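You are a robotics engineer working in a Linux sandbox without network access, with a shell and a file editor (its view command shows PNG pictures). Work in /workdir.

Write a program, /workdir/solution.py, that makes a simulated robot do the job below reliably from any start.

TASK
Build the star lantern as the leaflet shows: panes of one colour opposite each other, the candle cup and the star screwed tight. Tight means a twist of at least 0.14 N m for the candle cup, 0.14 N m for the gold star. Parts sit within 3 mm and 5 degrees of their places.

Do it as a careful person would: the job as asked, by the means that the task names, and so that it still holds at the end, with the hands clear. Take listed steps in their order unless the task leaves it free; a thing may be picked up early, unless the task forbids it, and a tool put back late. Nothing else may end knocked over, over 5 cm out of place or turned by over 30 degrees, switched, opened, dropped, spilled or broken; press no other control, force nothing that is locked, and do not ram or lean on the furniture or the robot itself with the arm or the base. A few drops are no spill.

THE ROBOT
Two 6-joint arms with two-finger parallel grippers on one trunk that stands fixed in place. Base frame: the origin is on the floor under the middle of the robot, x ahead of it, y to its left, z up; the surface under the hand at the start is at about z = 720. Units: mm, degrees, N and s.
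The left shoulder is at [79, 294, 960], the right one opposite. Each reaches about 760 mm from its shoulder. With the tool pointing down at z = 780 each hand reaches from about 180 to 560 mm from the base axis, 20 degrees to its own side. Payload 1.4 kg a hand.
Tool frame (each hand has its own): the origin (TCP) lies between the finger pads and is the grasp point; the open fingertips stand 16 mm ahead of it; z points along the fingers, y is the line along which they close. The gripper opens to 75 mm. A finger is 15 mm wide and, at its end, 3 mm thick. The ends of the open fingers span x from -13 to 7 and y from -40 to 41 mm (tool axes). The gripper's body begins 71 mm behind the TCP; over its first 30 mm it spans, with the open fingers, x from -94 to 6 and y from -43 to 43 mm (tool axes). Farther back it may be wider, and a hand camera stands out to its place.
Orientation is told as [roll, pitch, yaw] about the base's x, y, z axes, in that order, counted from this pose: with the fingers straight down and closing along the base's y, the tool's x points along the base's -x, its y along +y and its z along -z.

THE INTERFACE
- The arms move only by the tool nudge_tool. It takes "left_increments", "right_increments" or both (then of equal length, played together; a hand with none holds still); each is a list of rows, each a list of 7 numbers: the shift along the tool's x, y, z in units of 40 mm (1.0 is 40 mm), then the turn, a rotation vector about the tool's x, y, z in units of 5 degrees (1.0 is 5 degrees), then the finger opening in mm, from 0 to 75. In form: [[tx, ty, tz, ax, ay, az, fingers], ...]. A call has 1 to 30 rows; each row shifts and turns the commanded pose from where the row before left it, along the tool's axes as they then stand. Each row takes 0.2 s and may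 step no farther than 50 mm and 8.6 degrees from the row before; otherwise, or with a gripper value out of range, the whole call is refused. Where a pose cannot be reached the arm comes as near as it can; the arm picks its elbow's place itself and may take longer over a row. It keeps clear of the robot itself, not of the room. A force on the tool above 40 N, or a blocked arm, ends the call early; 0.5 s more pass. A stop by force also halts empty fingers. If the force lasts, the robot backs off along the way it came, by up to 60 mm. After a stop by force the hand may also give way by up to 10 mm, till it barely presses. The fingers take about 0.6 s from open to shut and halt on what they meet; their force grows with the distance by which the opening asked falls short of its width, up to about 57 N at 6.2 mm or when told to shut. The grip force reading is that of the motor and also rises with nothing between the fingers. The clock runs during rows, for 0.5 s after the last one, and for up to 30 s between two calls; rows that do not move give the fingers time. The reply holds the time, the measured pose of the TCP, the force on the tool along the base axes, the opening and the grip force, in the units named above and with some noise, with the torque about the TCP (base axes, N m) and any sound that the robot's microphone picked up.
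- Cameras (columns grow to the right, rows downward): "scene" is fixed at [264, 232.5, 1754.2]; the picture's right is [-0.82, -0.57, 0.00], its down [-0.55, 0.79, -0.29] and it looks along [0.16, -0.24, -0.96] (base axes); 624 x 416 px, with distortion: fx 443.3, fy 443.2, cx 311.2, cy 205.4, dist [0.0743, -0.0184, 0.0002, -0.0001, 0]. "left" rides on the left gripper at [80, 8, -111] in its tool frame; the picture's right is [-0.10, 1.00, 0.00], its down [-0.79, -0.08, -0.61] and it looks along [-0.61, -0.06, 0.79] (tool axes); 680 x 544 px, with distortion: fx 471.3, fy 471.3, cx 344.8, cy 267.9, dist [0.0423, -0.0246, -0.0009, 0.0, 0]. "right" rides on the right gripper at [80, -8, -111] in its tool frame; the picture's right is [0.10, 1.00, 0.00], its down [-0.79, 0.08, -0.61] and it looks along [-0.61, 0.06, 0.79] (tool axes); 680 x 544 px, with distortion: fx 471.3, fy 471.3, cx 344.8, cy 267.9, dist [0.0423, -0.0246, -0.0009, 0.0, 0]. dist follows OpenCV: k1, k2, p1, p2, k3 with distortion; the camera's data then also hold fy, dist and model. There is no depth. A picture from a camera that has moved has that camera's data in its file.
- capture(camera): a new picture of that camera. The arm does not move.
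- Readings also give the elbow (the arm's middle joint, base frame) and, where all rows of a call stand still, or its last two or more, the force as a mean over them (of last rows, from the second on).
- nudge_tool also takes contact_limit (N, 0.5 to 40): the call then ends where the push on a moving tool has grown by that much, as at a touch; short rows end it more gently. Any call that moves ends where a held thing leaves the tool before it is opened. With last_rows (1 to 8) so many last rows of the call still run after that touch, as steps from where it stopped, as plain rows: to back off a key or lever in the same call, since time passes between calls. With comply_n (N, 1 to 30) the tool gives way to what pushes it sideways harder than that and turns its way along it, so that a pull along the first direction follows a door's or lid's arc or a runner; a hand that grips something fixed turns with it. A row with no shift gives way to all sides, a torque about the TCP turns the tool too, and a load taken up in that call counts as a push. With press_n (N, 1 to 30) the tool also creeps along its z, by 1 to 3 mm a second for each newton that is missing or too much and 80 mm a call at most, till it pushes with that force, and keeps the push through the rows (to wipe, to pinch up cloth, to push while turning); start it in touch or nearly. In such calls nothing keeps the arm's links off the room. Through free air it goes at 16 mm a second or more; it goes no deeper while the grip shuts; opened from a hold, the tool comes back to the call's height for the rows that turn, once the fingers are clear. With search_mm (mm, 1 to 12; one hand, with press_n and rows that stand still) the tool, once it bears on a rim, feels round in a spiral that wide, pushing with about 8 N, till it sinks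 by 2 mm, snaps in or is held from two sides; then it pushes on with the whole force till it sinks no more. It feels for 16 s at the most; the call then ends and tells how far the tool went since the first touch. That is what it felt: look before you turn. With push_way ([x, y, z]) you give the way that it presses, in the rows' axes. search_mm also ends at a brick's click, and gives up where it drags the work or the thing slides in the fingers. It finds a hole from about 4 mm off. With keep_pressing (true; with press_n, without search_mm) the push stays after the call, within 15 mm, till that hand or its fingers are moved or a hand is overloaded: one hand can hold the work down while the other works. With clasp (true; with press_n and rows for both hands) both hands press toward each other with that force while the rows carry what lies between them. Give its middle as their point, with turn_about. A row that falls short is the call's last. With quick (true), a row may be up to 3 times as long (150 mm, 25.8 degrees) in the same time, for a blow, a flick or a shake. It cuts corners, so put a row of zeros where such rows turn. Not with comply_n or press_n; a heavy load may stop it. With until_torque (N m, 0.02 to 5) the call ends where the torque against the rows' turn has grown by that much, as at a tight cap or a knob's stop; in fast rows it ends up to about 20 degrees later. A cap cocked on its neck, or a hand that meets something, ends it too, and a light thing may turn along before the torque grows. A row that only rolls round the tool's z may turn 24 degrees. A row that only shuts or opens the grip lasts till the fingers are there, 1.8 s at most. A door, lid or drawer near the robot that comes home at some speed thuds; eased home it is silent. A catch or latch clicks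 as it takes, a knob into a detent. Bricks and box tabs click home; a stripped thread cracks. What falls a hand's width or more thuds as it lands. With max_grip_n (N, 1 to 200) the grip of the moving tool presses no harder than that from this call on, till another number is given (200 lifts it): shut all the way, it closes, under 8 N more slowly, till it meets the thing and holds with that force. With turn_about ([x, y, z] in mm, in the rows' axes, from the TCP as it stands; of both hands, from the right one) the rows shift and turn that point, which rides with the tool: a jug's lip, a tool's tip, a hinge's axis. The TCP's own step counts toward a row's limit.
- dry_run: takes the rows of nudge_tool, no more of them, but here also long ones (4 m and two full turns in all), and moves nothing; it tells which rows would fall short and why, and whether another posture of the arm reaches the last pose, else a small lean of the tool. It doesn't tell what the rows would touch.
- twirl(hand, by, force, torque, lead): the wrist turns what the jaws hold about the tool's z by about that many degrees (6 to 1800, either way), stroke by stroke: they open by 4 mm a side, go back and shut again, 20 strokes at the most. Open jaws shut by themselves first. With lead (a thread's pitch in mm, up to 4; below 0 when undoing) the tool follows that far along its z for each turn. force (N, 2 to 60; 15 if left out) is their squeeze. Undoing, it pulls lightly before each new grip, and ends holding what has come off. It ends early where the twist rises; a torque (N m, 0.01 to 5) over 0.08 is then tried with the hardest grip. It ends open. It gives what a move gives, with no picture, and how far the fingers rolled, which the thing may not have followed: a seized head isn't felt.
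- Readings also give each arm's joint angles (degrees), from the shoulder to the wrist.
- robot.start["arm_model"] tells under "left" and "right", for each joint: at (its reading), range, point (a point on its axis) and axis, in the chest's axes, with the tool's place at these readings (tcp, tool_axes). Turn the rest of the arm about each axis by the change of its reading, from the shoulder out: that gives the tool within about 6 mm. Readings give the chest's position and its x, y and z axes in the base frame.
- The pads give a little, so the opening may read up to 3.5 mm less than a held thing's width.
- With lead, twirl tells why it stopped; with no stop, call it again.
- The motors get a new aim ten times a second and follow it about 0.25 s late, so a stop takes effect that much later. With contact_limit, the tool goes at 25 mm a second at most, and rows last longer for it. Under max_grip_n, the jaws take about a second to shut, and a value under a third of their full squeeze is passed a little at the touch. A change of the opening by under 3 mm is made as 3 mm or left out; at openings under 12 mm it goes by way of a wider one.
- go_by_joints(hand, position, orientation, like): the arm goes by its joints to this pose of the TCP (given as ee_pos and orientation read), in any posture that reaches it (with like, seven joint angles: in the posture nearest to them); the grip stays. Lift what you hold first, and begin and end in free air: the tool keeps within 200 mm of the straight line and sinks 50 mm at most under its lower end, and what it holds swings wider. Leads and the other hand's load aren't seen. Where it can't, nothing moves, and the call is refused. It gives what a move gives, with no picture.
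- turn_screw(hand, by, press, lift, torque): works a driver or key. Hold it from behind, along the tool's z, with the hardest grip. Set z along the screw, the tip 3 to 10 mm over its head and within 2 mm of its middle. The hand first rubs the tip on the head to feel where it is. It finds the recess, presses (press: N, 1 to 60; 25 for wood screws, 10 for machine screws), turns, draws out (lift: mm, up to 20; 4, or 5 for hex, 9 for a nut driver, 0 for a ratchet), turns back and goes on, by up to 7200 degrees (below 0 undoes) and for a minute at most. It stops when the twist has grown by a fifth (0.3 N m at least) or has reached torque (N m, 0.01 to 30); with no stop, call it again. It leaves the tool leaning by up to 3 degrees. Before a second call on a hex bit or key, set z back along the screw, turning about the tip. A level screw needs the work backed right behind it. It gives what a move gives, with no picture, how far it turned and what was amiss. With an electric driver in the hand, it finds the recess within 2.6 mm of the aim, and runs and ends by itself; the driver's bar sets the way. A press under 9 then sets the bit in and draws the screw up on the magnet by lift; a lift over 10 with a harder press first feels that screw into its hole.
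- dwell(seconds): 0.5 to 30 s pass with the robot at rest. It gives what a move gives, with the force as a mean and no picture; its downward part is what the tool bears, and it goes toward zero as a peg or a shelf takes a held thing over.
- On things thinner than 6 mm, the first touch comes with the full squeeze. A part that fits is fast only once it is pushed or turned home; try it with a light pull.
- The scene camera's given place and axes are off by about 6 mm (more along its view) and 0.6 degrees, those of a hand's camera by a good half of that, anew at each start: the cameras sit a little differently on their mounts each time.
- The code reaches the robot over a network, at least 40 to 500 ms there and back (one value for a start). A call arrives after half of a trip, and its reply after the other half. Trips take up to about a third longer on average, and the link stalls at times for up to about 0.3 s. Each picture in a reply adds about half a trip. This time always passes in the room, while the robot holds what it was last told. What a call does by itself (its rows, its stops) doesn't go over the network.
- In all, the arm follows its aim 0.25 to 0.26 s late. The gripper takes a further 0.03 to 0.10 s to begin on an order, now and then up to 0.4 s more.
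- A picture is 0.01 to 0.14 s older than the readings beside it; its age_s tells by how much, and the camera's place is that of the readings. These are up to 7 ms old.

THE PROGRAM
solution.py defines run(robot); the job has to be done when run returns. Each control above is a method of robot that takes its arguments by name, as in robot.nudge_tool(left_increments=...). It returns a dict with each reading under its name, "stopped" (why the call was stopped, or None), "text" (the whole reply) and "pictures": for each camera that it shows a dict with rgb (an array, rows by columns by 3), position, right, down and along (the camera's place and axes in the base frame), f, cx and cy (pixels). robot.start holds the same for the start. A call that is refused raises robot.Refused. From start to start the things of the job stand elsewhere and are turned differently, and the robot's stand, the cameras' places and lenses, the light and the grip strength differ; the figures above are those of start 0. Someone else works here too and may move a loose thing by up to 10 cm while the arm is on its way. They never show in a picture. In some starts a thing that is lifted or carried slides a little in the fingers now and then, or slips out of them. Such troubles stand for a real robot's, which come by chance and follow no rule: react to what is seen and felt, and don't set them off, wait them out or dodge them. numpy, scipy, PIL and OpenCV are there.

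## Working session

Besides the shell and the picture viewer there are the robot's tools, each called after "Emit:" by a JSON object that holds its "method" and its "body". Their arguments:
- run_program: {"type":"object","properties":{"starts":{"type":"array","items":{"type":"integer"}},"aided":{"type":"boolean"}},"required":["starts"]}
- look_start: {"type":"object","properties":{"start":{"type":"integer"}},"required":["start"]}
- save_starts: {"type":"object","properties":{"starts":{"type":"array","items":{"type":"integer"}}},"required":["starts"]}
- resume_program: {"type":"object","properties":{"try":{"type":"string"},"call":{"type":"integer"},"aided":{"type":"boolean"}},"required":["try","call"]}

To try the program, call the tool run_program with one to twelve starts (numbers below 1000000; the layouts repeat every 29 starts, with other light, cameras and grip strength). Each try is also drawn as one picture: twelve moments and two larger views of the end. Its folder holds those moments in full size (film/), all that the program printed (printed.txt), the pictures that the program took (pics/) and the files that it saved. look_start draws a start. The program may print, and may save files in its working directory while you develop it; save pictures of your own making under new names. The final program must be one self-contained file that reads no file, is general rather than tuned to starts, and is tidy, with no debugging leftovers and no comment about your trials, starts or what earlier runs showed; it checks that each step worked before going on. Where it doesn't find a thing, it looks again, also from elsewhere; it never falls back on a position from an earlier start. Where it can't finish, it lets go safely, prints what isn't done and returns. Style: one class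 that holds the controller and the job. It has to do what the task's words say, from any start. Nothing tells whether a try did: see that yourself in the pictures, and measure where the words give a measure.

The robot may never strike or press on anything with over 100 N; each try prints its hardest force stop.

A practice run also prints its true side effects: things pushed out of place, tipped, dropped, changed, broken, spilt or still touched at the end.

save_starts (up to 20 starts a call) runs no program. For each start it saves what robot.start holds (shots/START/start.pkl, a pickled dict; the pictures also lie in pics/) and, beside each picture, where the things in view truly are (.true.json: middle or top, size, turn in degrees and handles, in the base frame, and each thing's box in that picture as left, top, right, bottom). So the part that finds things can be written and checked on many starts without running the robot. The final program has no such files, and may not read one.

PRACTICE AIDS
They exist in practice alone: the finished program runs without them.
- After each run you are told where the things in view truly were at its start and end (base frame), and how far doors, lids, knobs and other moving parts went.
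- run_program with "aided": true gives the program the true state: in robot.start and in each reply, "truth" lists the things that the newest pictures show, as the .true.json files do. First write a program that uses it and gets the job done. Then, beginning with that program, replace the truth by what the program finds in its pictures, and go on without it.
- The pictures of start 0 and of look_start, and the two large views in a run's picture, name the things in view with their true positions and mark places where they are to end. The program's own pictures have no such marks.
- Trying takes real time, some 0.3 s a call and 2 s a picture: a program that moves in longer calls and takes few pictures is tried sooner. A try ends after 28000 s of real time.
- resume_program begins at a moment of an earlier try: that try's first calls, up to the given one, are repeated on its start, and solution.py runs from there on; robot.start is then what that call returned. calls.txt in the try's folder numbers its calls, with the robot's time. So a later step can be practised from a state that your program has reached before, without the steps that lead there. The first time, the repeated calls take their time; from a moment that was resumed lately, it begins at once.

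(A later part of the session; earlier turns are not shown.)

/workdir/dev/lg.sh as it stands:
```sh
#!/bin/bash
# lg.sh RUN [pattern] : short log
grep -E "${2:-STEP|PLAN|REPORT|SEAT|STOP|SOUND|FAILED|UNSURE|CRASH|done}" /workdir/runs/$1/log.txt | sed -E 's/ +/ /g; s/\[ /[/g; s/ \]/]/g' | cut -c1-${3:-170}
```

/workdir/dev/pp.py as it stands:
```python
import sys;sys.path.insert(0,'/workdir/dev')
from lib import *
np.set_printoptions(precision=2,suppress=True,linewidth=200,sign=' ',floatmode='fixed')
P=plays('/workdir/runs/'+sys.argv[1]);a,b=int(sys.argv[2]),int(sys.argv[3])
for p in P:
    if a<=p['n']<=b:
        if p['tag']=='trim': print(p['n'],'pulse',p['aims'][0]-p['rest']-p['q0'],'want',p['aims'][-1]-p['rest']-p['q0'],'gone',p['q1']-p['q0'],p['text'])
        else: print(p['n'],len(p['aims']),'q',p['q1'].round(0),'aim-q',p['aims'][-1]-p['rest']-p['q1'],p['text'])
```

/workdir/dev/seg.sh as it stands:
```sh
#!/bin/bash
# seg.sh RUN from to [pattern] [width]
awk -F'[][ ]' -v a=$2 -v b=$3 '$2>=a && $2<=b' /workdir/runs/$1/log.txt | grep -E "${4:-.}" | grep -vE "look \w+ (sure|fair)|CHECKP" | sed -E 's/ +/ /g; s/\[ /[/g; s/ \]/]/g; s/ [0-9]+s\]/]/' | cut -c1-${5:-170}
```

```bash
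cd /workdir; cat src/c_look.py src/d_survey.py
```

```text
    # ---------------------------------------------------------------- looking

    def known(self, but=()):
        skipped = [id(body) for body in but]
        return [body for body in self.things if body.pose is not None and id(body) not in skipped]

    def resting_things(self, but=()):
        return self.known([arm.held for arm in self.arms] + list(but))

    def snap(self, name):
        return self.view_of(self.robot.capture(camera=name)['pictures'][name], name)

    def look_over(self):
        """A picture of the scene camera, whose pose is known once the board has been found."""
        view = self.snap('scene')
        view.screens = [body for arm in self.arms for body in self.arm_bodies(arm, 5)]
        view.pose = view.guess = self.scene_pose if self.board else view.pose
        view.spread, view.sure = spread(0.3, 0.02), True
        return view

    def find_mount(self, arm, view):
        """Finds how the camera sits on its hand from the outline of the open fingers."""
        given = inverse(self.forward(arm, arm.joints)) @ view.pose
        lines = [(FINGER_OUTLINE + (0, arm.width / 2, 0)) * (1, sign, 1) for sign in (-1, 1)]
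        fingers = Record(shape=shape([edge for line in lines for edge in zip(line, line[1:])]), pose=np.eye(4))
        own = Record(**{**vars(view), 'pose': given, 'guess': given, 'spread': spread(2.5, 0.2),
                        'screens': [Record(shape=PALM, pose=pose(-99 * Z))]})
        score = self.match(own, [fingers], own, [given @ pose(depth * Z) for depth in range(-6, 7, 2)], 26, keep=4)
        if score > arm.mount_score:
            arm.mount, arm.mount_score = own.pose if score > 0.6 else given, score
        arm.lens = {name: vars(view)[name] for name in ('size', 'focal', 'centre', 'dist')}

    def screen(self, arm, view):
        """Tells a hand camera's view what its own fingers and the other arm hide."""
        tool = view.pose @ inverse(arm.mount)
        view.screens = [Record(shape=PALM, pose=tool, blur=2), *self.arm_bodies(self.other(arm), 4)] + [
            Record(shape=form, pose=tool @ pose(sign * arm.width / 2 * Y), blur=1.5) for sign, form in FINGERS.items()]

    def tool_doubt(self, arm, point):
        errors = self.error_map(arm, point)
        return errors @ arm.doubt @ errors.T + spread(0.4, 0.08)

    def draws(self, item, count):
        """A body's or camera's guessed pose, and others scattered as widely as the guess is doubtful."""
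        changes = self.random.multivariate_normal(np.zeros(6), item.spread, count)
        return [item.guess] + [moved(item.guess, change) for change in changes]

    def place_view(self, view, marks):
        """Fits a hand camera's pose to some bodies. Tells how surprising the result is."""
        wide = np.sqrt(view.spread.diagonal()[3:].max())
        self.match(view, marks, view, self.draws(view, 4 + int(12 * wide)), 16 + 14 * wide, self.known(marks),
                   keep=2 + int(2 * wide))
        change = difference(view.pose, view.guess)
        surprise = change @ np.linalg.solve(view.spread, change)
        view.fair = view.score > (0.45 if view.marks > 150 else 0.55) and view.marks > 20 and surprise < 20 + view.marks / 6
        return surprise

    def look(self, arm, unsure=()):
        """A picture of a hand's camera, placed by the edges of the things at rest in it.

        Things whose place is unsure are only used if the others do not suffice.
        """
        view = self.snap(arm.name)
        if arm.mount_score < 0.8 and arm.width > 60 and not arm.held:
            self.find_mount(arm, view)
        view.pose = view.guess = self.tool(arm) @ arm.mount
        view.spread = self.tool_doubt(arm, view.pose[:3, 3])
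        self.screen(arm, view)
        marks = [body for body in self.resting_things(unsure) if body.firm]
        view.sure = self.place_view(view, marks) < 60 and view.score > 0.52 and view.marks > 120
        if view.sure:
            self.learn(arm, view)
            view.fair, view.guess, view.spread = True, view.pose, 9 * view.doubt + spread(0.3, 0.05)
        elif not view.fair and unsure:
            view.spread = 3 * view.spread
            self.place_view(view, marks + [body for body in unsure if body.pose is not None])
        if not view.fair:
            view.pose = view.guess
        self.screen(arm, view)
        return view

    def stations(self, arm, point, distances):
        """Free postures from which the arm's camera sees a point above its fingers."""
        spots = [placed(arm.mount, distance * unit(Z - 0.2 * Y)) for distance in distances]
        tools = np.array([held_at(point, yaw, tilt) @ pose(-spot) for spot in spots
                          for yaw in range(-120, 121, 15) for tilt in (-25, -10, 5, 20, 32, 44, 56)])
        postures = self.reach(arm, tools)
        postures, other = postures[self.leeway(postures) > 3], self.other(arm)
        bodies = self.obstacles(arm) + [body for posture in other.soon for body in self.arm_bodies(other, 12, posture)]
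        return postures[self.clearance(arm, postures, bodies, 75) > 17] if len(postures) else postures

    def insight(self, arm, posture, subjects):
        """How doubtful, measured by their slack, some bodies would remain after a picture from a posture."""
        view = Record(pose=self.tool(arm, posture) @ arm.mount, spread=spread(2, 0.5), **arm.lens)
        view.guess = view.pose
        self.screen(arm, view)
        bodies = subjects + self.known(subjects)
        matches = [(view, body, mark[0], *self.traced(view, body, mark)[1:], np.full(len(mark[0]), 0.5))
                   for body, mark in zip(bodies, self.outlines(view, bodies, [], 14)) if len(mark[0])]
        for body in subjects:
            body.guess = body.pose
        self.solve(matches, [view, *subjects], 1, rounds=1)
        return sum(np.log(self.vagueness(body) + 0.3) for body in subjects)

    def tolerance(self, body):
        """Turns a body's error in base axes into shares of its slack. A leaning pane may lean a little more or less."""
        if body.kind not in HANDLING:
            return np.eye(6)
        slack, across = np.array(HANDLING[body.kind].slack), unit(np.cross(Z, body.pose[:3, 0]))
        if body.kind != 'pane':
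            return np.diag(1 / slack) @ self.in_axes(body.pose)
        slack[3] += 8 * abs(body.pose[2, 1])
        return np.diag(1 / slack) @ self.in_axes(pose(axes=np.c_[np.cross(across, Z), across, Z]))

    def vagueness(self, body):
        return np.trace(self.tolerance(body) @ body.doubt @ self.tolerance(body).T)

    def watch(self, arm, point, subjects, distances=(170, 215, 270, 330), avoid=(), steep=0):
        """Takes an arm to where its camera will learn most about some bodies. Tells whether there was such a place."""
        postures = self.stations(arm, point, distances)
        if len(postures) < 12:
            postures = np.r_[postures, self.stations(arm, point, (390, 450))]
        for used in avoid:
            eyes = (self.tool(arm, postures) @ arm.mount)[:, :3, 3]
            postures = postures[unit(eyes - point) @ unit(used.pose[:3, 3] - point) < 0.93]
        postures = self.random.permutation(postures)[:70]
        costs = [self.insight(arm, posture, subjects) + np.abs(posture - arm.joints).max() / 400
                 + steep * unit(point - (self.tool(arm, posture) @ arm.mount)[:3, 3])[2] for posture in postures]
        for index in np.argsort(costs)[:4]:
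            path = self.route(arm, postures[index])
            if path is not None:
                self.travel(arm, postures[index], path)
                self.open_wide(arm)
                return True
        return False

    def tint(self, view, colour):
        """How well each pixel has a part's colour, judged against the grey of the board."""
        spots = placed(self.board.pose, np.mgrid[-200:120:20, -400:401:20, 0:1].reshape(3, -1).T)
        pixels = self.project(view, spots[self.visible(view, spots, self.known())]).round().astype(int)
        if len(pixels) > 15:
            self.greys[view.name] = np.median(view.image[pixels[:, 1], pixels[:, 0]], 0)
        grey = self.greys.get(view.name, np.full(3, 170, np.float32))
        red, green, blue = np.moveaxis(np.log(view.image / grey + 0.03), -1, 0)
        warm, yellow, lit = red - green, green - blue, ramp(np.maximum(red, green), -1.8, -1.2)
        return lit * {
            'brass': lambda: ramp(yellow, 0.42, 0.65) * ramp(warm, 0.8, 0.6) * ramp(warm, -0.05, 0.05),
            'wood': lambda: ramp(warm, 0.27, 0.35) * ramp(warm, 0.7, 0.6) * ramp(yellow, 0.15, 0.25) * ramp(yellow, 0.7, 0.55),
            'red': lambda: ramp(warm - yellow, 0.2, 0.4),
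            'green': lambda: ramp(warm, -0.12, -0.25),
            'wax': lambda: ramp(blue, 0.05, 0.2) * ramp(yellow, 0.2, 0.1),
            'post': lambda: ramp(yellow, 0.06, 0.12) * ramp(yellow, 0.3, 0.22) * ramp(warm, 0.22, 0.15) * ramp(red, -0.3, 0),
            'tin': lambda: ramp(warm, 0.02, 0.05) * ramp(warm, 0.3, 0.2) * ramp(yellow, 0.25, 0.15),
        }[colour]()

    def silhouette(self, view, bodies):
        mask = np.zeros(view.image.shape[:2], np.uint8)
        for body in bodies:
            for solid in body.shape.solids:
                corners = placed(body.pose, solid)
                if ((corners - view.pose[:3, 3]) @ view.pose[:3, 2]).max() > 10:
                    cv2.fillConvexPoly(mask, cv2.convexHull(self.project(view, corners).round().astype(np.int32)), 1)
        return mask

    def stands_out(self, view, body, tint, open_ground):
        """How much more of its colour there is within a body's silhouette than around it."""
        inside = self.silhouette(view, [body])
        width = 14 * view.focal[0] / np.linalg.norm(view.pose[:3, 3] - body.pose[:3, 3])
        around = cv2.dilate(inside, np.ones((2 * int(min(width, 30)) + 1,) * 2, np.uint8)) > inside
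        inside, around = (inside > 0) & open_ground, around & open_ground
        return (tint[inside].sum() - 0.7 * tint[around].sum()) / (inside.sum() + 10)

    def levels(self, point):
        """The heights of the surfaces at or just beside a point: table, board, racks, base and a frame that lies about."""
        x, y, _ = placed(inverse(self.board.pose), point)
        levels = [] if -200 < x < 110 and abs(y) < 405 else [self.board.pose[2, 3] - 9]
        for body in self.resting_things():
            if body.kind in ('board', 'base', 'frame') and body.seat is None:
                low, high, local = body.shape.boxes.min(1), body.shape.boxes.max(1), placed(inverse(body.pose), point)
                under = ((low - 10 < local) & (local < high + 10) & (high - low > 25))[:, :2].all(1)
                levels += list(body.pose[2, 3] + high[under, 2])
        return levels

    @staticmethod
    def ways_to_rest(part, point, step, safe=False):
        """The poses in which a part may stand or lie with its middle over a point; if safe, without rolling away."""
        way = HANDLING[part.kind]
        return [pose(point + height * Z) @ spun(yaw) @ spun(tip, X) @ spun(roll) @ pose(-part.shape.middle * Z)
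                for tip, roll, height in way.stances + ([] if safe else way.falls)
                for yaw in range(0, 360 if tip % 180 else 360 // len(way.turns), step)]

    def by_colour(self, view, part, starts, radius, tint):
        """Slides a part's silhouette from each starting pose over a map of its colour. Gives the poses, best first."""
        span, found = int(radius), []
        tint = np.pad(tint.astype(np.float32) - 0.4, span)
        for start in starts:
            inside = self.silhouette(view, [Record(shape=part.shape, pose=start)])
            x, y, width, height = cv2.boundingRect(inside)
            if width:
                _, best, _, cell = cv2.minMaxLoc(cv2.matchTemplate(
                    tint[y:y + height + 2 * span, x:x + width + 2 * span],
                    inside[y:y + height, x:x + width].astype(np.float32), cv2.TM_CCORR))
                middle = placed(start, part.shape.middle * Z)
                shifted = self.at_height(view, self.project(view, middle) + cell - span, middle[2])[0]
                found.append((best, pose(shifted - middle) @ start))
        return [entry[1] for entry in sorted(found, key=lambda entry: -entry[0])]

    def settle_on(self, view, part, starts, radius, tint, open_ground):
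        """Fits a part at rest from several starting poses. Gives its merit by edges and colour, and its pose."""
        others, best, candidates = self.known([part]), (0, None), []
        if part.kind == 'star':
            part.spread = spread(5, 7)
            for part.guess in self.by_colour(view, part, starts, radius, tint * open_ground)[:8]:
                candidates += self.search(view, [part], part, self.draws(part, 10), radius / 8, others, 2)
        else:
            part.spread = spread((30, 30, 0.7), (0.4, 0.4, 30))
            for tipped in {round(start[2, 2], 2) for start in starts}:
                alike = [start for start in starts if round(start[2, 2], 2) == tipped]
                candidates += self.search(view, [part], part, alike, radius, others, 2 + len(alike) // 12, fixed=False)
        for candidate in candidates:
            part.pose = part.guess = candidate
            self.fit([view], [part], [part], others)
            colour = 0.8 if part.kind == 'roof' else self.stands_out(view, part, tint, open_ground)
            merit = part.score * (0.5 + 0.6 * np.clip(colour, -0.3, 0.8))
            best = max(best, (merit, part.pose), key=lambda entry: entry[0])
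        return best

    def find(self, view, part, near=None):
        """Looks for a loose part all over a picture: near patches of its colour, by its edges."""
        part.pose = None
        tint = self.tint(view, part.colour)
        alike = [body for body in self.known([self.board]) if body.colour == part.colour or body.kind == 'roof']
        open_ground = cv2.dilate(self.silhouette(view, alike), np.ones((3, 3), np.uint8)) == 0
        cells = np.mgrid[0:view.size[1]:3, 0:view.size[0]:3][::-1].reshape(2, -1).T
        height = min(part.shape.middle, 20)
        spots = self.at_height(view, cells, self.board.pose[2, 3] + height)
        x, y, _ = placed(inverse(self.board.pose), spots).T
        usable = (x > -268) & (x < 125) & (np.abs(y) < 430)
        if near is not None:
            usable &= np.linalg.norm(spots - near, axis=1) < 45
        cells, spots = cells[usable], spots[usable]
        shown = self.visible(view, spots, [self.board])
        cells, spots = cells[shown], spots[shown]
        if len(spots) < 50:
            return False
        scales = view.focal[0] / np.linalg.norm(spots - view.pose[:3, 3], axis=1)
        sizes, best = np.ptp(part.shape.cloud, axis=0), (0, None)
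        size, blur = sizes.max(), min(sizes[0] * np.median(scales) / 4, 15)
        strength = cv2.GaussianBlur(tint * open_ground, (0, 0), blur)
        strength = (strength - 0.7 * cv2.blur(strength, (int(10 * blur),) * 2))[cells[:, 1], cells[:, 0]]
        for _ in range(5):
            peak = strength.argmax()
            if strength[peak] < 0.03 or best[0] > 0.66:
                break
            for level in self.levels(spots[peak]):
                point = self.at_height(view, cells[peak], level + height)[0] - height * Z
                starts, radius = self.ways_to_rest(part, point, 6 if size > 100 else 15), (0.3 * size + 18) * scales[peak]
                best = max(best, self.settle_on(view, part, starts, radius, tint, open_ground), key=lambda entry: entry[0])
                part.pose = None
            strength = strength * (np.linalg.norm(spots - spots[peak], axis=1) > 0.4 * size + 12)
        part.merit, part.pose = best if best[0] > 0.36 else (0, None)
        return part.pose is not None

    def find_board(self, view):
        """Finds the board in the scene camera's picture, and corrects that camera by it."""
        board = Record(kind='board', shape=SHAPES['board'], spread=spread((200, 200, 1), (0.01, 0.01, 2)))
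        base = shape(np.r_[SHAPES['board'].edges, SHAPES['base'].edges], [pillar(65, 0, 17.7)])
        both = Record(shape=base, pose=pose((600, 0, 729)), guess=pose((600, 0, 729)), spread=board.spread)
        starts = [pose((x, y, 729)) @ spun(yaw) for x in (480, 600, 720) for y in (-180, -60, 60, 180) for yaw in (-3, 0, 3)]
        self.match(view, [both], both, starts, 40)
        view.spread = spread(5, 0.4)
        self.fit([view], [both], [both, view])
        if both.score > 0.4:
            board.pose, self.scene_pose = both.pose, view.pose
            return board

    # ---------------------------------------------------------------- finding the parts

    def survey(self):
        """Finds the board and the parts, and lets each arm find out where it truly is."""
        self.things, self.board = [], None
        for arm in self.arms:
            self.anchor(arm)
        board = self.find_board(self.look_over())
        if board is None:
            for arm in self.arms:
                self.follow(arm, [arm.joints, arm.home])
            board = self.find_board(self.look_over())
        if board is None:
            raise Setback('the board is not to be seen')
        self.board, self.base = self.add('board', board.pose), self.add('base', board.pose)
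        self.posts = [self.add('post', board.pose @ socket) for socket in RACKS['post'].sockets]
        self.panes = [self.add('pane', board.pose @ socket @ spun(1.9, X)) for socket in RACKS['pane'].sockets]
        self.go_home()
        view = self.look_over()
        self.frame, self.roof, self.candle, self.cup, self.star = loose = [
            self.add(kind) for kind in ('frame', 'roof', 'candle', 'cup', 'star')]
        for part in loose:
            self.find(view, part)
        self.tell_colours(view)
        for arm in self.arms:
            self.calibrate(arm)

    def calibrate(self, arm):
        """Looks at the board from several sides, until the arm's errors are known."""
        views = []
        for spot in [(0, 0, 0), (-90, 170 * arm.side, 0), (-40, 60 * arm.side, 0), (-60, 0, 0), (0, 0, 0)]:
            if len(views) < 3 and self.watch(arm, placed(self.board.pose, spot), [self.base], (340, 400), views):
                view = self.look(arm, [self.star])
                views += [view] * int(view.sure)
        self.travel(arm, arm.home)

    def tell_colours(self, view):
        """Sorts the panes into the two reddest and the two greenest."""
        redness = self.tint(view, 'red') - self.tint(view, 'green')
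        grid = np.mgrid[-40:41:5, -1.5:1.6:3, 10:125:5].reshape(3, -1).T

        def judged(pane):
            points = placed(pane.pose, grid)
            pixels = self.project(view, points[self.visible(view, points, self.known())]).round().astype(int)
            return redness[pixels[:, 1], pixels[:, 0]].sum() / (len(pixels) + 10)

        for pane, colour in zip(sorted(self.panes, key=judged), ('green', 'green', 'red', 'red')):
            pane.colour = colour

    def locate(self, part):
        """Looks for a part: from above with the arms out of the way, then with the hands' cameras."""
        self.go_home()
        for spot in [None, None, (-120, 0), (-120, -150), (-120, 150), (20, -250), (20, 250), (-230, -100), (-230, 100), (60, 0)]:
            if spot is None:
                view = self.look_over()
            else:
                arm = self.arms[int(spot[1] <= 0)]
                if not self.watch(arm, placed(self.board.pose, (*spot, 0)), [], (300, 360), steep=3):
                    continue
                view = self.look(arm)
            if self.find(view, part) and self.inspect(part):
                return
        raise Setback(f'the {part.kind} is not to be found')

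    def inspect(self, part):
        """Finds out from close by just how a part rests. Tells whether it is there."""
        believed, middle = part.pose, placed(part.pose, part.shape.middle * Z)
        for arm in sorted(self.arms, key=lambda arm: np.linalg.norm(arm.foot - middle)):
            part.pose, part.firm, part.spread = believed, False, spread(5, 10)
            if not arm.held and self.watch(arm, middle, [part], (215, 270, 330), steep=5):
                view = self.look(arm, [part])
                if part.kind != 'star' and self.confirm(view, part):
                    return True
                if self.find(view, part, middle) and self.confirm(view, part):
                    return True
        part.pose = None
        return False
```

```bash
cd /workdir; cat t/panes.py; cat dev/devrun.py; for r in 59 84 86 62 68 83; do echo == $r; dev/lg.sh 033_start$r "STEP|PLAN pane|REPORT|IN |SEAT pane" 150 | awk '/STEP 8/{f=1} /STEP 9/{f=0} f' | head -30; done
```

```text
def run(robot):
    L=begin(robot);L.limit=2100;L.job(-1,8,skip=(0,1,2,3))
    if all(p.seat is not None for p in L.posts):
        try:
            L.log('STEP putback')
            P=L.plan([p for p in L.panes if p.colour=='green'],L.base.pose@SEATS['pane']);L.fetch(P)
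            L.travel(P.arm,L.reach(P.arm,pose((0,60,110))@L.tool(P.arm)))
        except Setback as e: L.say('prep',e)
        L.say('putback',L.persist(L.put_back))
        L.job(8,12)


exec(open('/workdir/dev/dv.py').read())
KIND={'short candle':'candle','grooved post':'post','red pane':'pane','green pane':'pane','top frame':'frame','tin roof':'roof','candle cup':'cup','gold star':'star','lantern base':'base'}
class Counted:
    def __init__(s,robot,n=0): s.r=robot;s.n=n;s.start=robot.start;s.Refused=robot.Refused;s.truth={};s.log=None
    def __getattr__(s,k):
        f=getattr(s.r,k)
        def g(**kw):
            try: r=f(**kw)
            except s.Refused as e:
                if s.log: s.log('REFUSED',k,str(e)[:300])
                raise
            s.n+=1
            if isinstance(r,dict):
                if r.get('stopped') and s.log: s.log('STOP',k,r['stopped'])
                if 'truth' in r: s.last_truth=r['truth']
                t=r.get('text','')
                if s.log and r.get('sound'): s.log('SOUND',r.get('sound'))
            return r
        return g
class Dev(LanternBuilder):
    loud=1
    def log(s,*a):
        if s.loud:
          with open('log.txt','a') as f: print(f'[{s.robot.n} {s.reply.get("time",0):.0f}s]',*[np.round(x,2) if isinstance(x,(float,np.floating,np.ndarray)) else x for x in a],file=f)
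    def say(s,*a):
        s.log(*a);print(*[np.round(x,2) if isinstance(x,(float,np.floating,np.ndarray)) else x for x in a])
    def follow(s,arm,path,*a,**k):
        r=super().follow(arm,path,*a,**k);d=arm.joints-np.array(path)[-1]
        if r and (np.abs(d)>2).any(): s.log('SHORT',arm.name,d,'goal',np.array(path)[-1],s.reply['text'].split('\n')[0][:250])
        return r
    def play(s,arm,aims,**k):
        if s.reply.get('time',0)>getattr(s,'limit',1e9): raise TimeoutError('time limit')
        a0,q0,n=arm.aimed,arm.joints,s.robot.n;r=super().play(arm,aims,**k)
        if not getattr(s,'offline',0):
            with open('plays.pkl','ab') as f: pickle.dump(dict(n=n,arm=arm.name,a0=a0,q0=q0,aims=np.array(aims),q1=arm.joints,raw=s.reply[arm.name+'_joint angles'],ok=r,held=arm.held and arm.held.kind,tag=getattr(s,'tag',None),F=s.reply[arm.name+'_wrist_force'],T=s.reply[arm.name+'_wrist_torque'],w=arm.width,t=s.reply['time'],text=s.reply['text'].split('\ntime')[0][:300] if not s.reply['text'].startswith('time') else '',rest=s.resting(arm,q0)-q0,kick=arm.kick.copy()),f)
        return r
    def note(s,*a): s.log('NOTE',*a)
    def report(s,w): s.log('REPORT',w);print(s.robot.n,w)
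    def plan(s,parts,seat):
        t=time.process_time();P=super().plan(parts,seat);z=P.grip[:3,2]
        s.log('PLAN',P.part.kind,P.arm.name,P.score,'grip',P.grip[:3,3],'tilt %.0f'%np.degrees(np.arccos(-z[2])),'via' if P.place is not None else 'berth h%.0f lean%.0f'%(P.berth[2,3],np.degrees(np.arccos(P.berth[2,2]))),'cpu %.0f'%(time.process_time()-t));return P
    def plan_ahead(s,part):
        t=time.process_time();P=super().plan_ahead(part);s.log('AHEAD',P and (P.arm.name,round(P.score,1),(P.place-s.base.pose)[:2,3].round()),'cpu %.0f'%(time.process_time()-t));return P
    def find(s,view,part,near=None):
        r=super().find(view,part,near);s.log('  find',part.kind,view.name,r,getattr(part,'merit',0),'true',s.true(part));return r
    def over_mouth(s,arm,mouth,gap):
        s.mouth=mouth;s.log('  line',gap,difference(arm.held.pose,mouth));return super().over_mouth(arm,mouth,gap)
    def swing(s,arm,*a):
        n=s.robot.n;super().swing(arm,*a);s.off(arm,s.mouth,f'SWUNG{s.robot.n-n}')
    def swing_in(s,arm,*a):
        r=super().swing_in(arm,*a);s.off(arm,s.mouth,f'IN {r}');return r
    def splayed(s,arm,posts):
        r=super().splayed(arm,posts);s.log('SPLAY',r);return r
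    def face_grooves(s,views,post):
        p=post.pose;super().face_grooves(views,post)
        if abs(difference(p,post.pose)).max()>1: s.log('GROOVES',difference(post.pose,p))
    def sits(s,part,seat,supports,views):
        r=super().sits(part,seat,supports,views);s.log('  sits',r,part.score,part.marks,[(round(float(b.score),2),b.marks) for b in supports]);return r
    def observe(s,arm,supports,*a):
        v=super().observe(arm,supports,*a)
        if getattr(s,'mouth',None) is not None: s.log('   obs',difference(arm.held.pose,s.mouth),'base',difference(s.base.pose,s.board.pose)[[0,1,5]],*[difference(b.pose,s.base.pose@b.seat)[3:] for b in supports or []])
        return v
    def slide(s,arm,goal,*a,**k):
        r=super().slide(arm,goal,*a,**k)
        if getattr(s,'film',0):
            s.log('  slid',difference(s.tool(arm),goal),'F',np.array(s.reply[arm.name+'_wrist_force']),'w',arm.width);s.look(s.other(arm))
        return r
    def tip_up(s,arm):
        s.film=0
        try: super().tip_up(arm)
        finally: s.film=0
    def let_go(s,arm):
        if getattr(s,'mouth',None) is not None: s.off(arm,s.mouth,'LETGO')
        s.mouth=None;super().let_go(arm)
    def check_seat(s,arm,part,seat,supports):
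        try: super().check_seat(arm,part,seat,supports)
        finally: s.log('SEAT',part.kind,part.score,None if part.pose is None else difference(part.pose,s.base.pose@seat))
    def take(s,arm,part,grip):
        super().take(arm,part,grip);s.log('TOOK',part.kind,arm.width,s.reply[arm.name+'_grip_force'])
        if getattr(s,'weigh',0) and part.kind in ('frame','roof','pane'):
            s.slide(arm,lifted(s.tool(arm),25));s.anchor(arm);q=arm.joints;a=s.resting(arm,q);b=s.band(arm,q)*(0,0,0,1,0,0);e=[]
            for w in (1,-1):
                s.play(arm,[*np.linspace(arm.aimed,a+w*2.2*b,8)[1:],a+w*2.2*b]);e.append((arm.aimed-a-(arm.joints-q))[3])
            s.relax(arm);per=s.lean(arm,q,Z,placed(part.pose,part.shape.middle*Z))[3];s.log('WEIGH',part.kind,HANDLING[part.kind].weight+np.mean(e)/per,'per',per,'half',(e[0]-e[1])/2,b[3])
    def job(s,start=0,stop=99,skip=()):
        for k,(name,step) in enumerate(s.steps(),-1):
            if start<=k<stop and k not in skip:
                if k>=0: s.check(f'step{k}')
                s.log('STEP',k,name,'cpu %.0f'%time.process_time(),'MB',__import__('resource').getrusage(0).ru_maxrss//1024)
                try:
                    if not s.persist(step): s.say('FAILED',k,name);return
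                except Exception as e:
                    import traceback;s.log('CRASH',traceback.format_exc()[-1200:]);s.say('CRASH',k,repr(e)[:80]);return
        s.check(f'step{min(stop,k+1)}');s.say('done',s.robot.n,'calls',s.reply['time'],'s cpu %.0f'%time.process_time())
    def keep(s,view,bodies=None):
        os.makedirs('v',exist_ok=True)
        bodies=s.known() if bodies is None else bodies
        pts=[s.project(view,placed(b.pose,m[0])) for b,m in zip(bodies,s.outlines(view,bodies,[],3))]
        pickle.dump((view.shot,view.name,np.concatenate(pts).astype(np.float32),s.project(view,np.array(getattr(s,'focus',None) if getattr(s,'focus',None) is not None else s.base.pose[:3,3]))),open(f'v/{view.n:04d}.pkl','wb'))
    def snap(s,name):
        s.check(f'{s.robot.n:04d}',True);v=super().snap(name);v.n=s.robot.n;v.shot=s.robot.shots=vars(s.robot).get('shots',-1)+1;return v
    def look(s,arm,unsure=()):
        t=time.process_time();p=s.tool(arm)@arm.mount;v=super().look(arm,unsure)
        s.log('look',arm.name,'sure' if v.sure else 'fair' if v.fair else 'UNSURE',v.score,v.marks,'chg',difference(v.pose,p),'cpu %.1f'%(time.process_time()-t));s.keep(v);return v
    def measure(s,views,b,loose=()):
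        p=b.guess;super().measure(views,b,loose);s.focus=placed(b.pose,b.shape.middle*Z)
        s.log('  measure',b.kind,b.score,b.marks,'chg',difference(b.pose,p),'vague',s.vagueness(b),'true',s.true(b))
        for v in views: s.keep(v)
    def see_grasp(s,arm):
        p=arm.grasp;v=super().see_grasp(arm);b=arm.held;s.focus=s.tool(arm)[:3,3];s.log('  grasp',b.score,b.marks,'chg',difference(arm.grasp,p),'w',arm.width);s.keep(v,[b]);return v
    def trim(s,arm,goal,point,weights,tries=10):
        n=s.robot.n;j=s.jacobian(arm,goal,point);m=j@(goal-arm.joints);s.tag='trim';r=super().trim(arm,goal,point,weights,tries);s.tag=None
        s.log('  trim',r,s.robot.n-n,m,'->',j@(goal-arm.joints));return r
    def off(s,arm,seat,tag=''):
        s.log('  off',tag,difference(arm.held.pose,seat),'F',np.array(s.reply[arm.name+'_wrist_force']),'aim-q',arm.aimed-s.resting(arm,arm.joints),'w',arm.width)
    def true(s,part):
        """truth of the nearest thing of that kind in the newest picture: centre relative to the base, tilt, yaw"""
        th=getattr(s.robot,'last_truth',None) if 'last_truth' in vars(s.robot) else None
        if not th or part.pose is None: return None
        if isinstance(th,dict): th=th.get('things',th)
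        c=[t for t in th if KIND.get(t['name'])==part.kind]
        if not c or getattr(s,'B',None) is None: return None
        mine=pose(s.B)@inverse(s.board.pose)@part.pose
        t=min(c,key=lambda t:np.linalg.norm(np.array(t['centre'])-mine[:3,3]-part.shape.middle*mine[:3,2]))
        return str(np.round(np.array(t['centre'])-placed(mine,(0,0,t['size'][2]/2)),1))+f" t{t.get('tilt')} y{t.get('yaw')}"
    def check(s,name,quiet=False):
        if getattr(s,'offline',0): return
        os.makedirs('ck',exist_ok=True)
        st={k:v for k,v in vars(s).items() if k!='robot'};st['reply']={k:v for k,v in s.reply.items() if k!='pictures'};st['n']=s.robot.n;st['shots']=vars(s.robot).get('shots',-1)+1
        class P(pickle.Pickler):
            def persistent_id(p,o):
                for k,v in SHAPES.items():
                    if o is v: return k
        with open(f'ck/{name}.pkl','wb') as f: P(f).dump(st)
        if not quiet: s.log('CHECKPOINT',name,s.robot.n)
def restore(robot,path):
    class U(pickle.Unpickler):
        def persistent_load(p,k): return SHAPES[k]
    st=U(open(path,'rb')).load();L=Dev.__new__(Dev);L.robot=Counted(robot,st.pop('n'));vars(L).update(st);L.unrest=0;[vars(b).setdefault('gap',4*(b.kind in THREADED and b.seat is None)) for b in L.things];[vars(a).setdefault(k,v) for a in L.arms for k,v in dict(adrift=False,bias=np.zeros(6),motors=a.joints).items()];[vars(a).update(wear=np.ones(6),kick=np.tile([1.4,1.15,1.15,1.1,1.2,1.15],(2,1))) for a in L.arms if not hasattr(a,'wear')];L.robot.log=L.log;return L
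def begin(robot):
    L=Dev(Counted(robot));L.robot.log=L.log
    p=[t['centre'] for t in robot.start.get('truth',[]) if t['name']=='grooved post']
    if p: p=min(p,key=lambda c:c[1]);L.B=np.array([p[0]+130,p[1]-200,729])
    return L
def pics_of(run):
    import glob
    return [f for f in sorted(glob.glob(run+'/pics/*.png'),key=lambda f:int(os.path.basename(f).split('_')[0])) if not os.path.basename(f).startswith('000_')]
def replay(run,n):
    """the state just before the capture that is call n, with a robot that hands out the run's pictures from there on"""
    import json
    files=pics_of(run)
    def capture(camera):
        f=files[L.shots];L.shots+=1;d=json.load(open(f[:-3]+'json'));assert camera in f,(camera,f)
        return {'pictures':{camera:{**d,'rgb':cv2.imread(f)[...,::-1]}}}
    L=restore(Record(start=None,Refused=KeyError,capture=capture),f'{run}/ck/{n-1:04d}.pkl');L.offline=1
    L.log=lambda *a:print(*[np.round(x,2) if isinstance(x,(float,np.floating,np.ndarray)) else x for x in a]);L.keep=lambda *a,**k:0
    return L

def plays(run):
    out=[]
    with open(run+'/plays.pkl','rb') as f:
        while True:
            try: out.append(pickle.load(f))
            except EOFError: return out
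== 59
[312 662s] STEP 8 the far red pane cpu 77 MB 181
[312 662s] PLAN pane right 3.49 grip [0. 0. 110.] tilt 70 berth h128 lean20 cpu 0
[399 795s] off IN False [2.78 0.99 -0.89 0.06 -0.55 -0.15] F [-4.9 -0.9 1.9] aim-q [0. 2.42 0. 0.51 0.03 0.] w 2.1
[410 809s] off IN False [1.42 0.33 -0.61 0.25 0.23 -0.31] F [-9.9 -1. 0.8] aim-q [0. 2.36 0.3 -0. -0.01 -0.11] w 2.1
[426 830s] off IN False [0.06 0.35 -1.05 0.29 0.08 -0.15] F [-4.9 -1.3 2.5] aim-q [0. 2.51 0.06 -0. -0. -0.11] w 2.1
[461 878s] off IN False [2.6 1.02 -0.48 0.3 -0.6 0.28] F [-7.7 -1.3 2.1] aim-q [0. 2.58 -0.38 1.01 -0. 0.] w 2.1
[497 922s] off IN False [0.74 0.98 -0.7 0.24 0.22 -0.1] F [-11.9 -0.8 -0.1] aim-q [0. 2.36 0.34 -0.17 -0.09 -0.55] w 2.1
[507 935s] off IN False [0.85 0.51 0.14 -0.03 -0.06 0.32] F [-4.2 -1.5 2.7] aim-q [-0.01 2.6 -0. 0.1 -0. -0.03] w 2.1
[543 983s] off IN False [0.21 0.3 -1.17 -0.26 -0.21 0.07] F [-9. -1.1 0.5] aim-q [-0.01 2.45 0.04 0.19 -0. 0.01] w 2.1
[548 990s] off IN False [0.08 -0.01 -0.65 -0.43 0.55 0.1] F [-4.2 -1.1 2.1] aim-q [0. 2.53 0. -0.01 -0.01 0.] w 2.1
[582 1029s] off IN True [-0.94 1.31 -4.69 -0.06 0.32 0.11] F [-2. -0.6 2.7] aim-q [-0.01 2.21 -0.01 -0.07 -0.01 -0.03] w 2.1
[605 1074s] SEAT pane 0.63 [-0.04 0.35 2. 0.27 0.07 -0.1]
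[605 1074s] REPORT Setback: the pane is not on its seat
[613 1100s] REPORT Setback: no grip reaches the pane
[615 1110s] REPORT Setback: no grip reaches the pane
[615 1110s] REPORT Setback: no grip reaches the pane
[615 1110s] REPORT Setback: no grip reaches the pane
[615 1110s] REPORT Setback: no grip reaches the pane
[615 1110s] REPORT Setback: no grip reaches the pane
[615 1110s] REPORT Setback: no grip reaches the pane
[615 1110s] REPORT Setback: no grip reaches the pane
[615 1110s] REPORT Setback: no grip reaches the pane
== 84
[720 1153s] STEP 8 the far red pane cpu 159 MB 176
[720 1153s] PLAN pane right 3.94 grip [0. 0. 110.] tilt 60 berth h128 lean24 cpu 0
[744 1194s] REPORT Setback: the grip on the pane has missed
[750 1210s] PLAN pane right 4.08 grip [0. 0. 110.] tilt 55 berth h128 lean24 cpu 0
[772 1244s] REPORT Setback: the grip on the pane has missed
[777 1260s] PLAN pane right 4.45 grip [0. 0. 102.] tilt 65 berth h128 lean24 cpu 0
[848 1358s] off IN True [-0.5 1.09 -3.65 0.07 0.33 0.14] F [-1.5 0.3 2.1] aim-q [0. 2.24 -0.04 0.08 -0.01 0.] w 2.1
[871 1400s] SEAT pane 0.05 [-0.44 -0.06 -0.34 0.01 -0.04 -0.08]
[871 1400s] REPORT Setback: the pane is not on its seat
[913 1499s] REPORT Setback: the pane is not to be found
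[945 1568s] REPORT Setback: the pane is not to be found
[977 1635s] REPORT Setback: the pane is not to be found
[1009 1701s] REPORT Setback: the pane is not to be found
[1041 1768s] REPORT Setback: the pane is not to be found
[1073 1838s] REPORT Setback: the pane is not to be found
[1107 1914s] REPORT Setback: the pane is not to be found
== 86
[594 1046s] STEP 8 the far red pane cpu 145 MB 195
[594 1046s] PLAN pane right 3.82 grip [15. 0. 110.] tilt 60 berth h128 lean24 cpu 0
[681 1160s] off IN False [2.55 0.31 0.59 -0.09 -0.45 -0.19] F [1.7 -0.4 3.2] aim-q [0. 2.47 -0.06 0.67 -0. 0.09] w 2.1
[720 1202s] off IN False [0.93 0.91 0.35 -0.46 -0.89 0.28] F [-2.5 -1.1 2.9] aim-q [0. 2.63 -0.34 0.54 -0. 0.06] w 2.1
[773 1258s] off IN False [-2.73 1.36 -5.19 -2.12 -0.09 2.57] F [-2.3 -0.3 1.6] aim-q [0. 1.95 0.1 -0.06 -0. 0.01] w 2.1
[818 1310s] off IN True [0.94 -0.83 -3.71 -0.16 -0.55 0.12] F [-11.6 2. -0.8] aim-q [0. 2.01 0.01 0.13 -0. -0.25] w 2.1
[841 1350s] SEAT pane 0.28 [-0.35 -0.44 -0.08 -0.03 0.01 0.09]
[841 1350s] REPORT Setback: the pane is not on its seat
[853 1383s] PLAN pane right 3.87 grip [0. 0. 110.] tilt 50 berth h128 lean24 cpu 0
[961 1522s] off IN True [0.49 0.45 -4.46 -0.06 -0.07 0.15] F [-9.3 0.8 -1.8] aim-q [-0.03 2.12 -0.07 0.16 -0. 0.] w 2.1
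[984 1562s] SEAT pane 0.3 [-0.95 -1.07 0.44 0.11 0.07 -1.33]
[984 1562s] REPORT Setback: the pane is not on its seat
[996 1596s] REPORT Setback: no grip reaches the pane
[1001 1613s] REPORT Setback: no grip reaches the pane
[1001 1613s] REPORT Setback: no grip reaches the pane
[1001 1613s] REPORT Setback: no grip reaches the pane
[1001 1613s] REPORT Setback: no grip reaches the pane
[1001 1613s] REPORT Setback: no grip reaches the pane
[1001 1613s] REPORT Setback: no grip reaches the pane
[1001 1613s] REPORT Setback: no grip reaches the pane
== 62
[360 762s] STEP 8 the far red pane cpu 91 MB 191
[360 762s] PLAN pane right 3.67 grip [0. 0. 110.] tilt 65 berth h128 lean20 cpu 0
[464 917s] off IN False [8.14 1.11 0.11 0.3 -1.1 -0.54] F [3.1 -0.1 2.8] aim-q [0. 2.32 -0.61 2.32 -0.05 -0.] w 2.0
[490 947s] off IN True [1.13 0.13 -4.49 -0.04 -0.12 0.12] F [-8.1 0. -0.9] aim-q [0. 2.05 -0.65 0.85 -0.02 0.] w 2.0
[500 966s] SEAT pane 0.65 [-0.04 0.05 0.33 0. 0.09 0.63]
== 68
[421 795s] STEP 8 the far red pane cpu 92 MB 181
[421 795s] PLAN pane right 3.98 grip [0. 0. 110.] tilt 60 berth h128 lean36 cpu 0
[492 898s] off IN True [1.54 0.75 -2.21 0.13 -0.11 0.02] F [-5.6 -1. 1.5] aim-q [0. 2.09 0.11 0.37 -0. 0.05] w 2.1
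[502 917s] SEAT pane 0.76 [-0.62 -0.23 0.03 0.06 -0.29 -0.36]
== 83
[374 844s] STEP 8 the far red pane cpu 95 MB 182
[374 844s] PLAN pane right 3.68 grip [-15. 0. 110.] tilt 70 berth h128 lean32 cpu 0
[422 930s] off IN True [0.24 -0.99 -1.73 -0.01 -0.11 0.12] F [-10.2 -2.3 0.2] aim-q [0. 2.52 -0.07 0.12 -0. -0.02] w 2.0
[432 950s] SEAT pane 0.65 [-0.17 -0.21 -0.05 0.29 -0.21 0.92]
```

```bash
cd /workdir; dev/seg.sh 033_start59 570 606 "." 190; python dev/pp.py 033_start59 582 592 | cut -c1-220; ls runs/033_start59/v | tail -12
```

```text
[571] trim True 1 [0.4 -1.26 1.23 -0.09 -0.08 -0.28] -> [0. 0.12 1.26 -0.08 -0.08 -0.19]
[573] measure pane 0.8 254 chg [-0.38 -1.23 -0.14 -0.13 0.09 0.19] vague 1.87 true [-0.1 -1.4 0.9] t20 y87.0
[573] obs [-0.42 0.26 5.15 0.1 -0.33 0.47] base [-0.72 1.49 -0.36] [-0.11 -0.07 -0.58] [-0.21 -0.09 -0.29]
[573] line 7 [-0.83 -0.05 5.15 0.1 -0.33 0.65]
[577] trim True 2 [0.6 1.61 6.73 0.22 -0.51 0.09] -> [-0.3 0.21 -2.19 -0.03 0.22 0.11]
[579] measure pane 0.81 254 chg [-0.06 0.24 -0.17 -0.11 0.02 0.18] vague 1.86 true [-0.7 -1. 0.2] t21 y87.0
[579] obs [1.35 1.33 9.09 0.17 -0.9 -0.1] base [-0.41 1.39 -0.46] [-0.1 -0.06 -0.62] [-0.35 -0.09 -0.06]
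[579] line 7 [1.01 1.36 9.1 0.17 -0.91 -0.02]
[580] off SWUNG1 [-1. 0.87 -5.23 -0.13 0.39 -0.01] F [-2. -0.6 2.7] aim-q [-0.01 2.21 -0.01 -0.07 -0.01 -0.03] w 2.1
[582] measure pane 0.78 247 chg [0.08 0.35 0.74 0.07 -0.08 0.11] vague 2.06 true [-1. -1.1 0.5] t20 y87.0
[582] obs [-0.94 1.31 -4.69 -0.06 0.32 0.11] base [-0.22 1.42 -0.55] [0.46 -0.19 -0.52] [-0.33 -0.11 -0.3]
[582] off IN True [-0.94 1.31 -4.69 -0.06 0.32 0.11] F [-2. -0.6 2.7] aim-q [-0.01 2.21 -0.01 -0.07 -0.01 -0.03] w 2.1
[591] look left UNSURE 0.42 403 chg [0. 0. 0. 0. 0. 0.] cpu 0.4
[592] look right UNSURE 0.44 7 chg [0. 0. 0. 0. 0. 0.] cpu 0.3
[592] measure pane 0.21 46 chg [-0.02 0. -0.3 -0. -0.01 0.02] vague 42.19 true [-16.6 -82. -23.2] t106 y-43.0
[592] sits False 0.21 46 [(0.45, 89), (0.6, 99)]
[596] measure pane 0.07 34 chg [0.05 -0. 0.26 0.04 0.06 -0.55] vague 28.61 true [-16.7 -82. -23.9] t106 y-43.0
[596] sits False 0.07 34 [(0.13, 185), (0.84, 172)]
[599] measure pane 0.18 38 chg [-0.07 0. -0.38 -0.07 -0.09 0.9] vague 17.7 true [-16.3 -81.8 -23.1] t106 y-43.0
[599] sits False 0.18 38 [(0.26, 164), (0.85, 185)]
[602] measure pane 0.72 65 chg [1.18 -0.19 10.32 0.12 1.02 0.3] vague 12.26 true [-17.6 -81. -33.9] t106 y-43.0
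[602] sits False 0.72 65 [(0.32, 176), (0.84, 201)]
[605] measure pane 0.63 13 chg [0.06 0. 2.02 0.26 0.08 -0.23] vague 60.2 true [-15.5 -81. -25.6] t106 y-43.0
[605] sits False 0.63 13 [(0.35, 152), (0.82, 220)]
[605] SEAT pane 0.63 [-0.04 0.35 2. 0.27 0.07 -0.1]
[605] REPORT Setback: the pane is not on its seat
582 2 q [ 12.00  52.00 -36.00 -66.00  63.00  58.00] aim-q [ 0.00  0.00 -0.01 -0.01  0.00 -0.04] 
583 9 q [ 12.00  51.00 -33.00 -72.00  60.00  54.00] aim-q [-0.00 -0.18 -0.08  0.11  0.22  0.00] 
584 8 q [ 12.00  50.00 -30.00 -76.00  57.00  50.00] aim-q [-0.00 -0.07 -0.23 -0.16 -0.06 -0.02] 
585 8 q [ 12.00  50.00 -28.00 -82.00  53.00  45.00] aim-q [-0.03  0.08 -0.61  0.75 -0.07  0.38] 
586 8 q [ 12.00  49.00 -27.00 -85.00  48.00  42.00] aim-q [-0.03 -0.16 -0.14  0.09 -0.08 -0.00] 
587 5 q [ 12.00  49.00 -27.00 -86.00  46.00  40.00] aim-q [-0.03 -0.16 -0.02 -0.42  0.02 -0.23] 
588 3 q [ 12.00  49.00 -27.00 -86.00  46.00  40.00] aim-q [-0.03 -0.14 -0.08 -0.39  0.02 -0.23] 
589 6 q [ 12.00  48.00 -30.00 -82.00  46.00  40.00] aim-q [-0.01  0.21 -0.22  0.41  0.01  0.03] 
0573.pkl
0578.pkl
0579.pkl
0581.pkl
0582.pkl
0591.pkl
0592.pkl
0596.pkl
0599.pkl
0602.pkl
0605.pkl
0613.pkl
```

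```bash
cd /workdir; python dev/sv.py 033_start59 581,582,-591,-596,-599,-602 0 450 3
```

```text
(no output)
```

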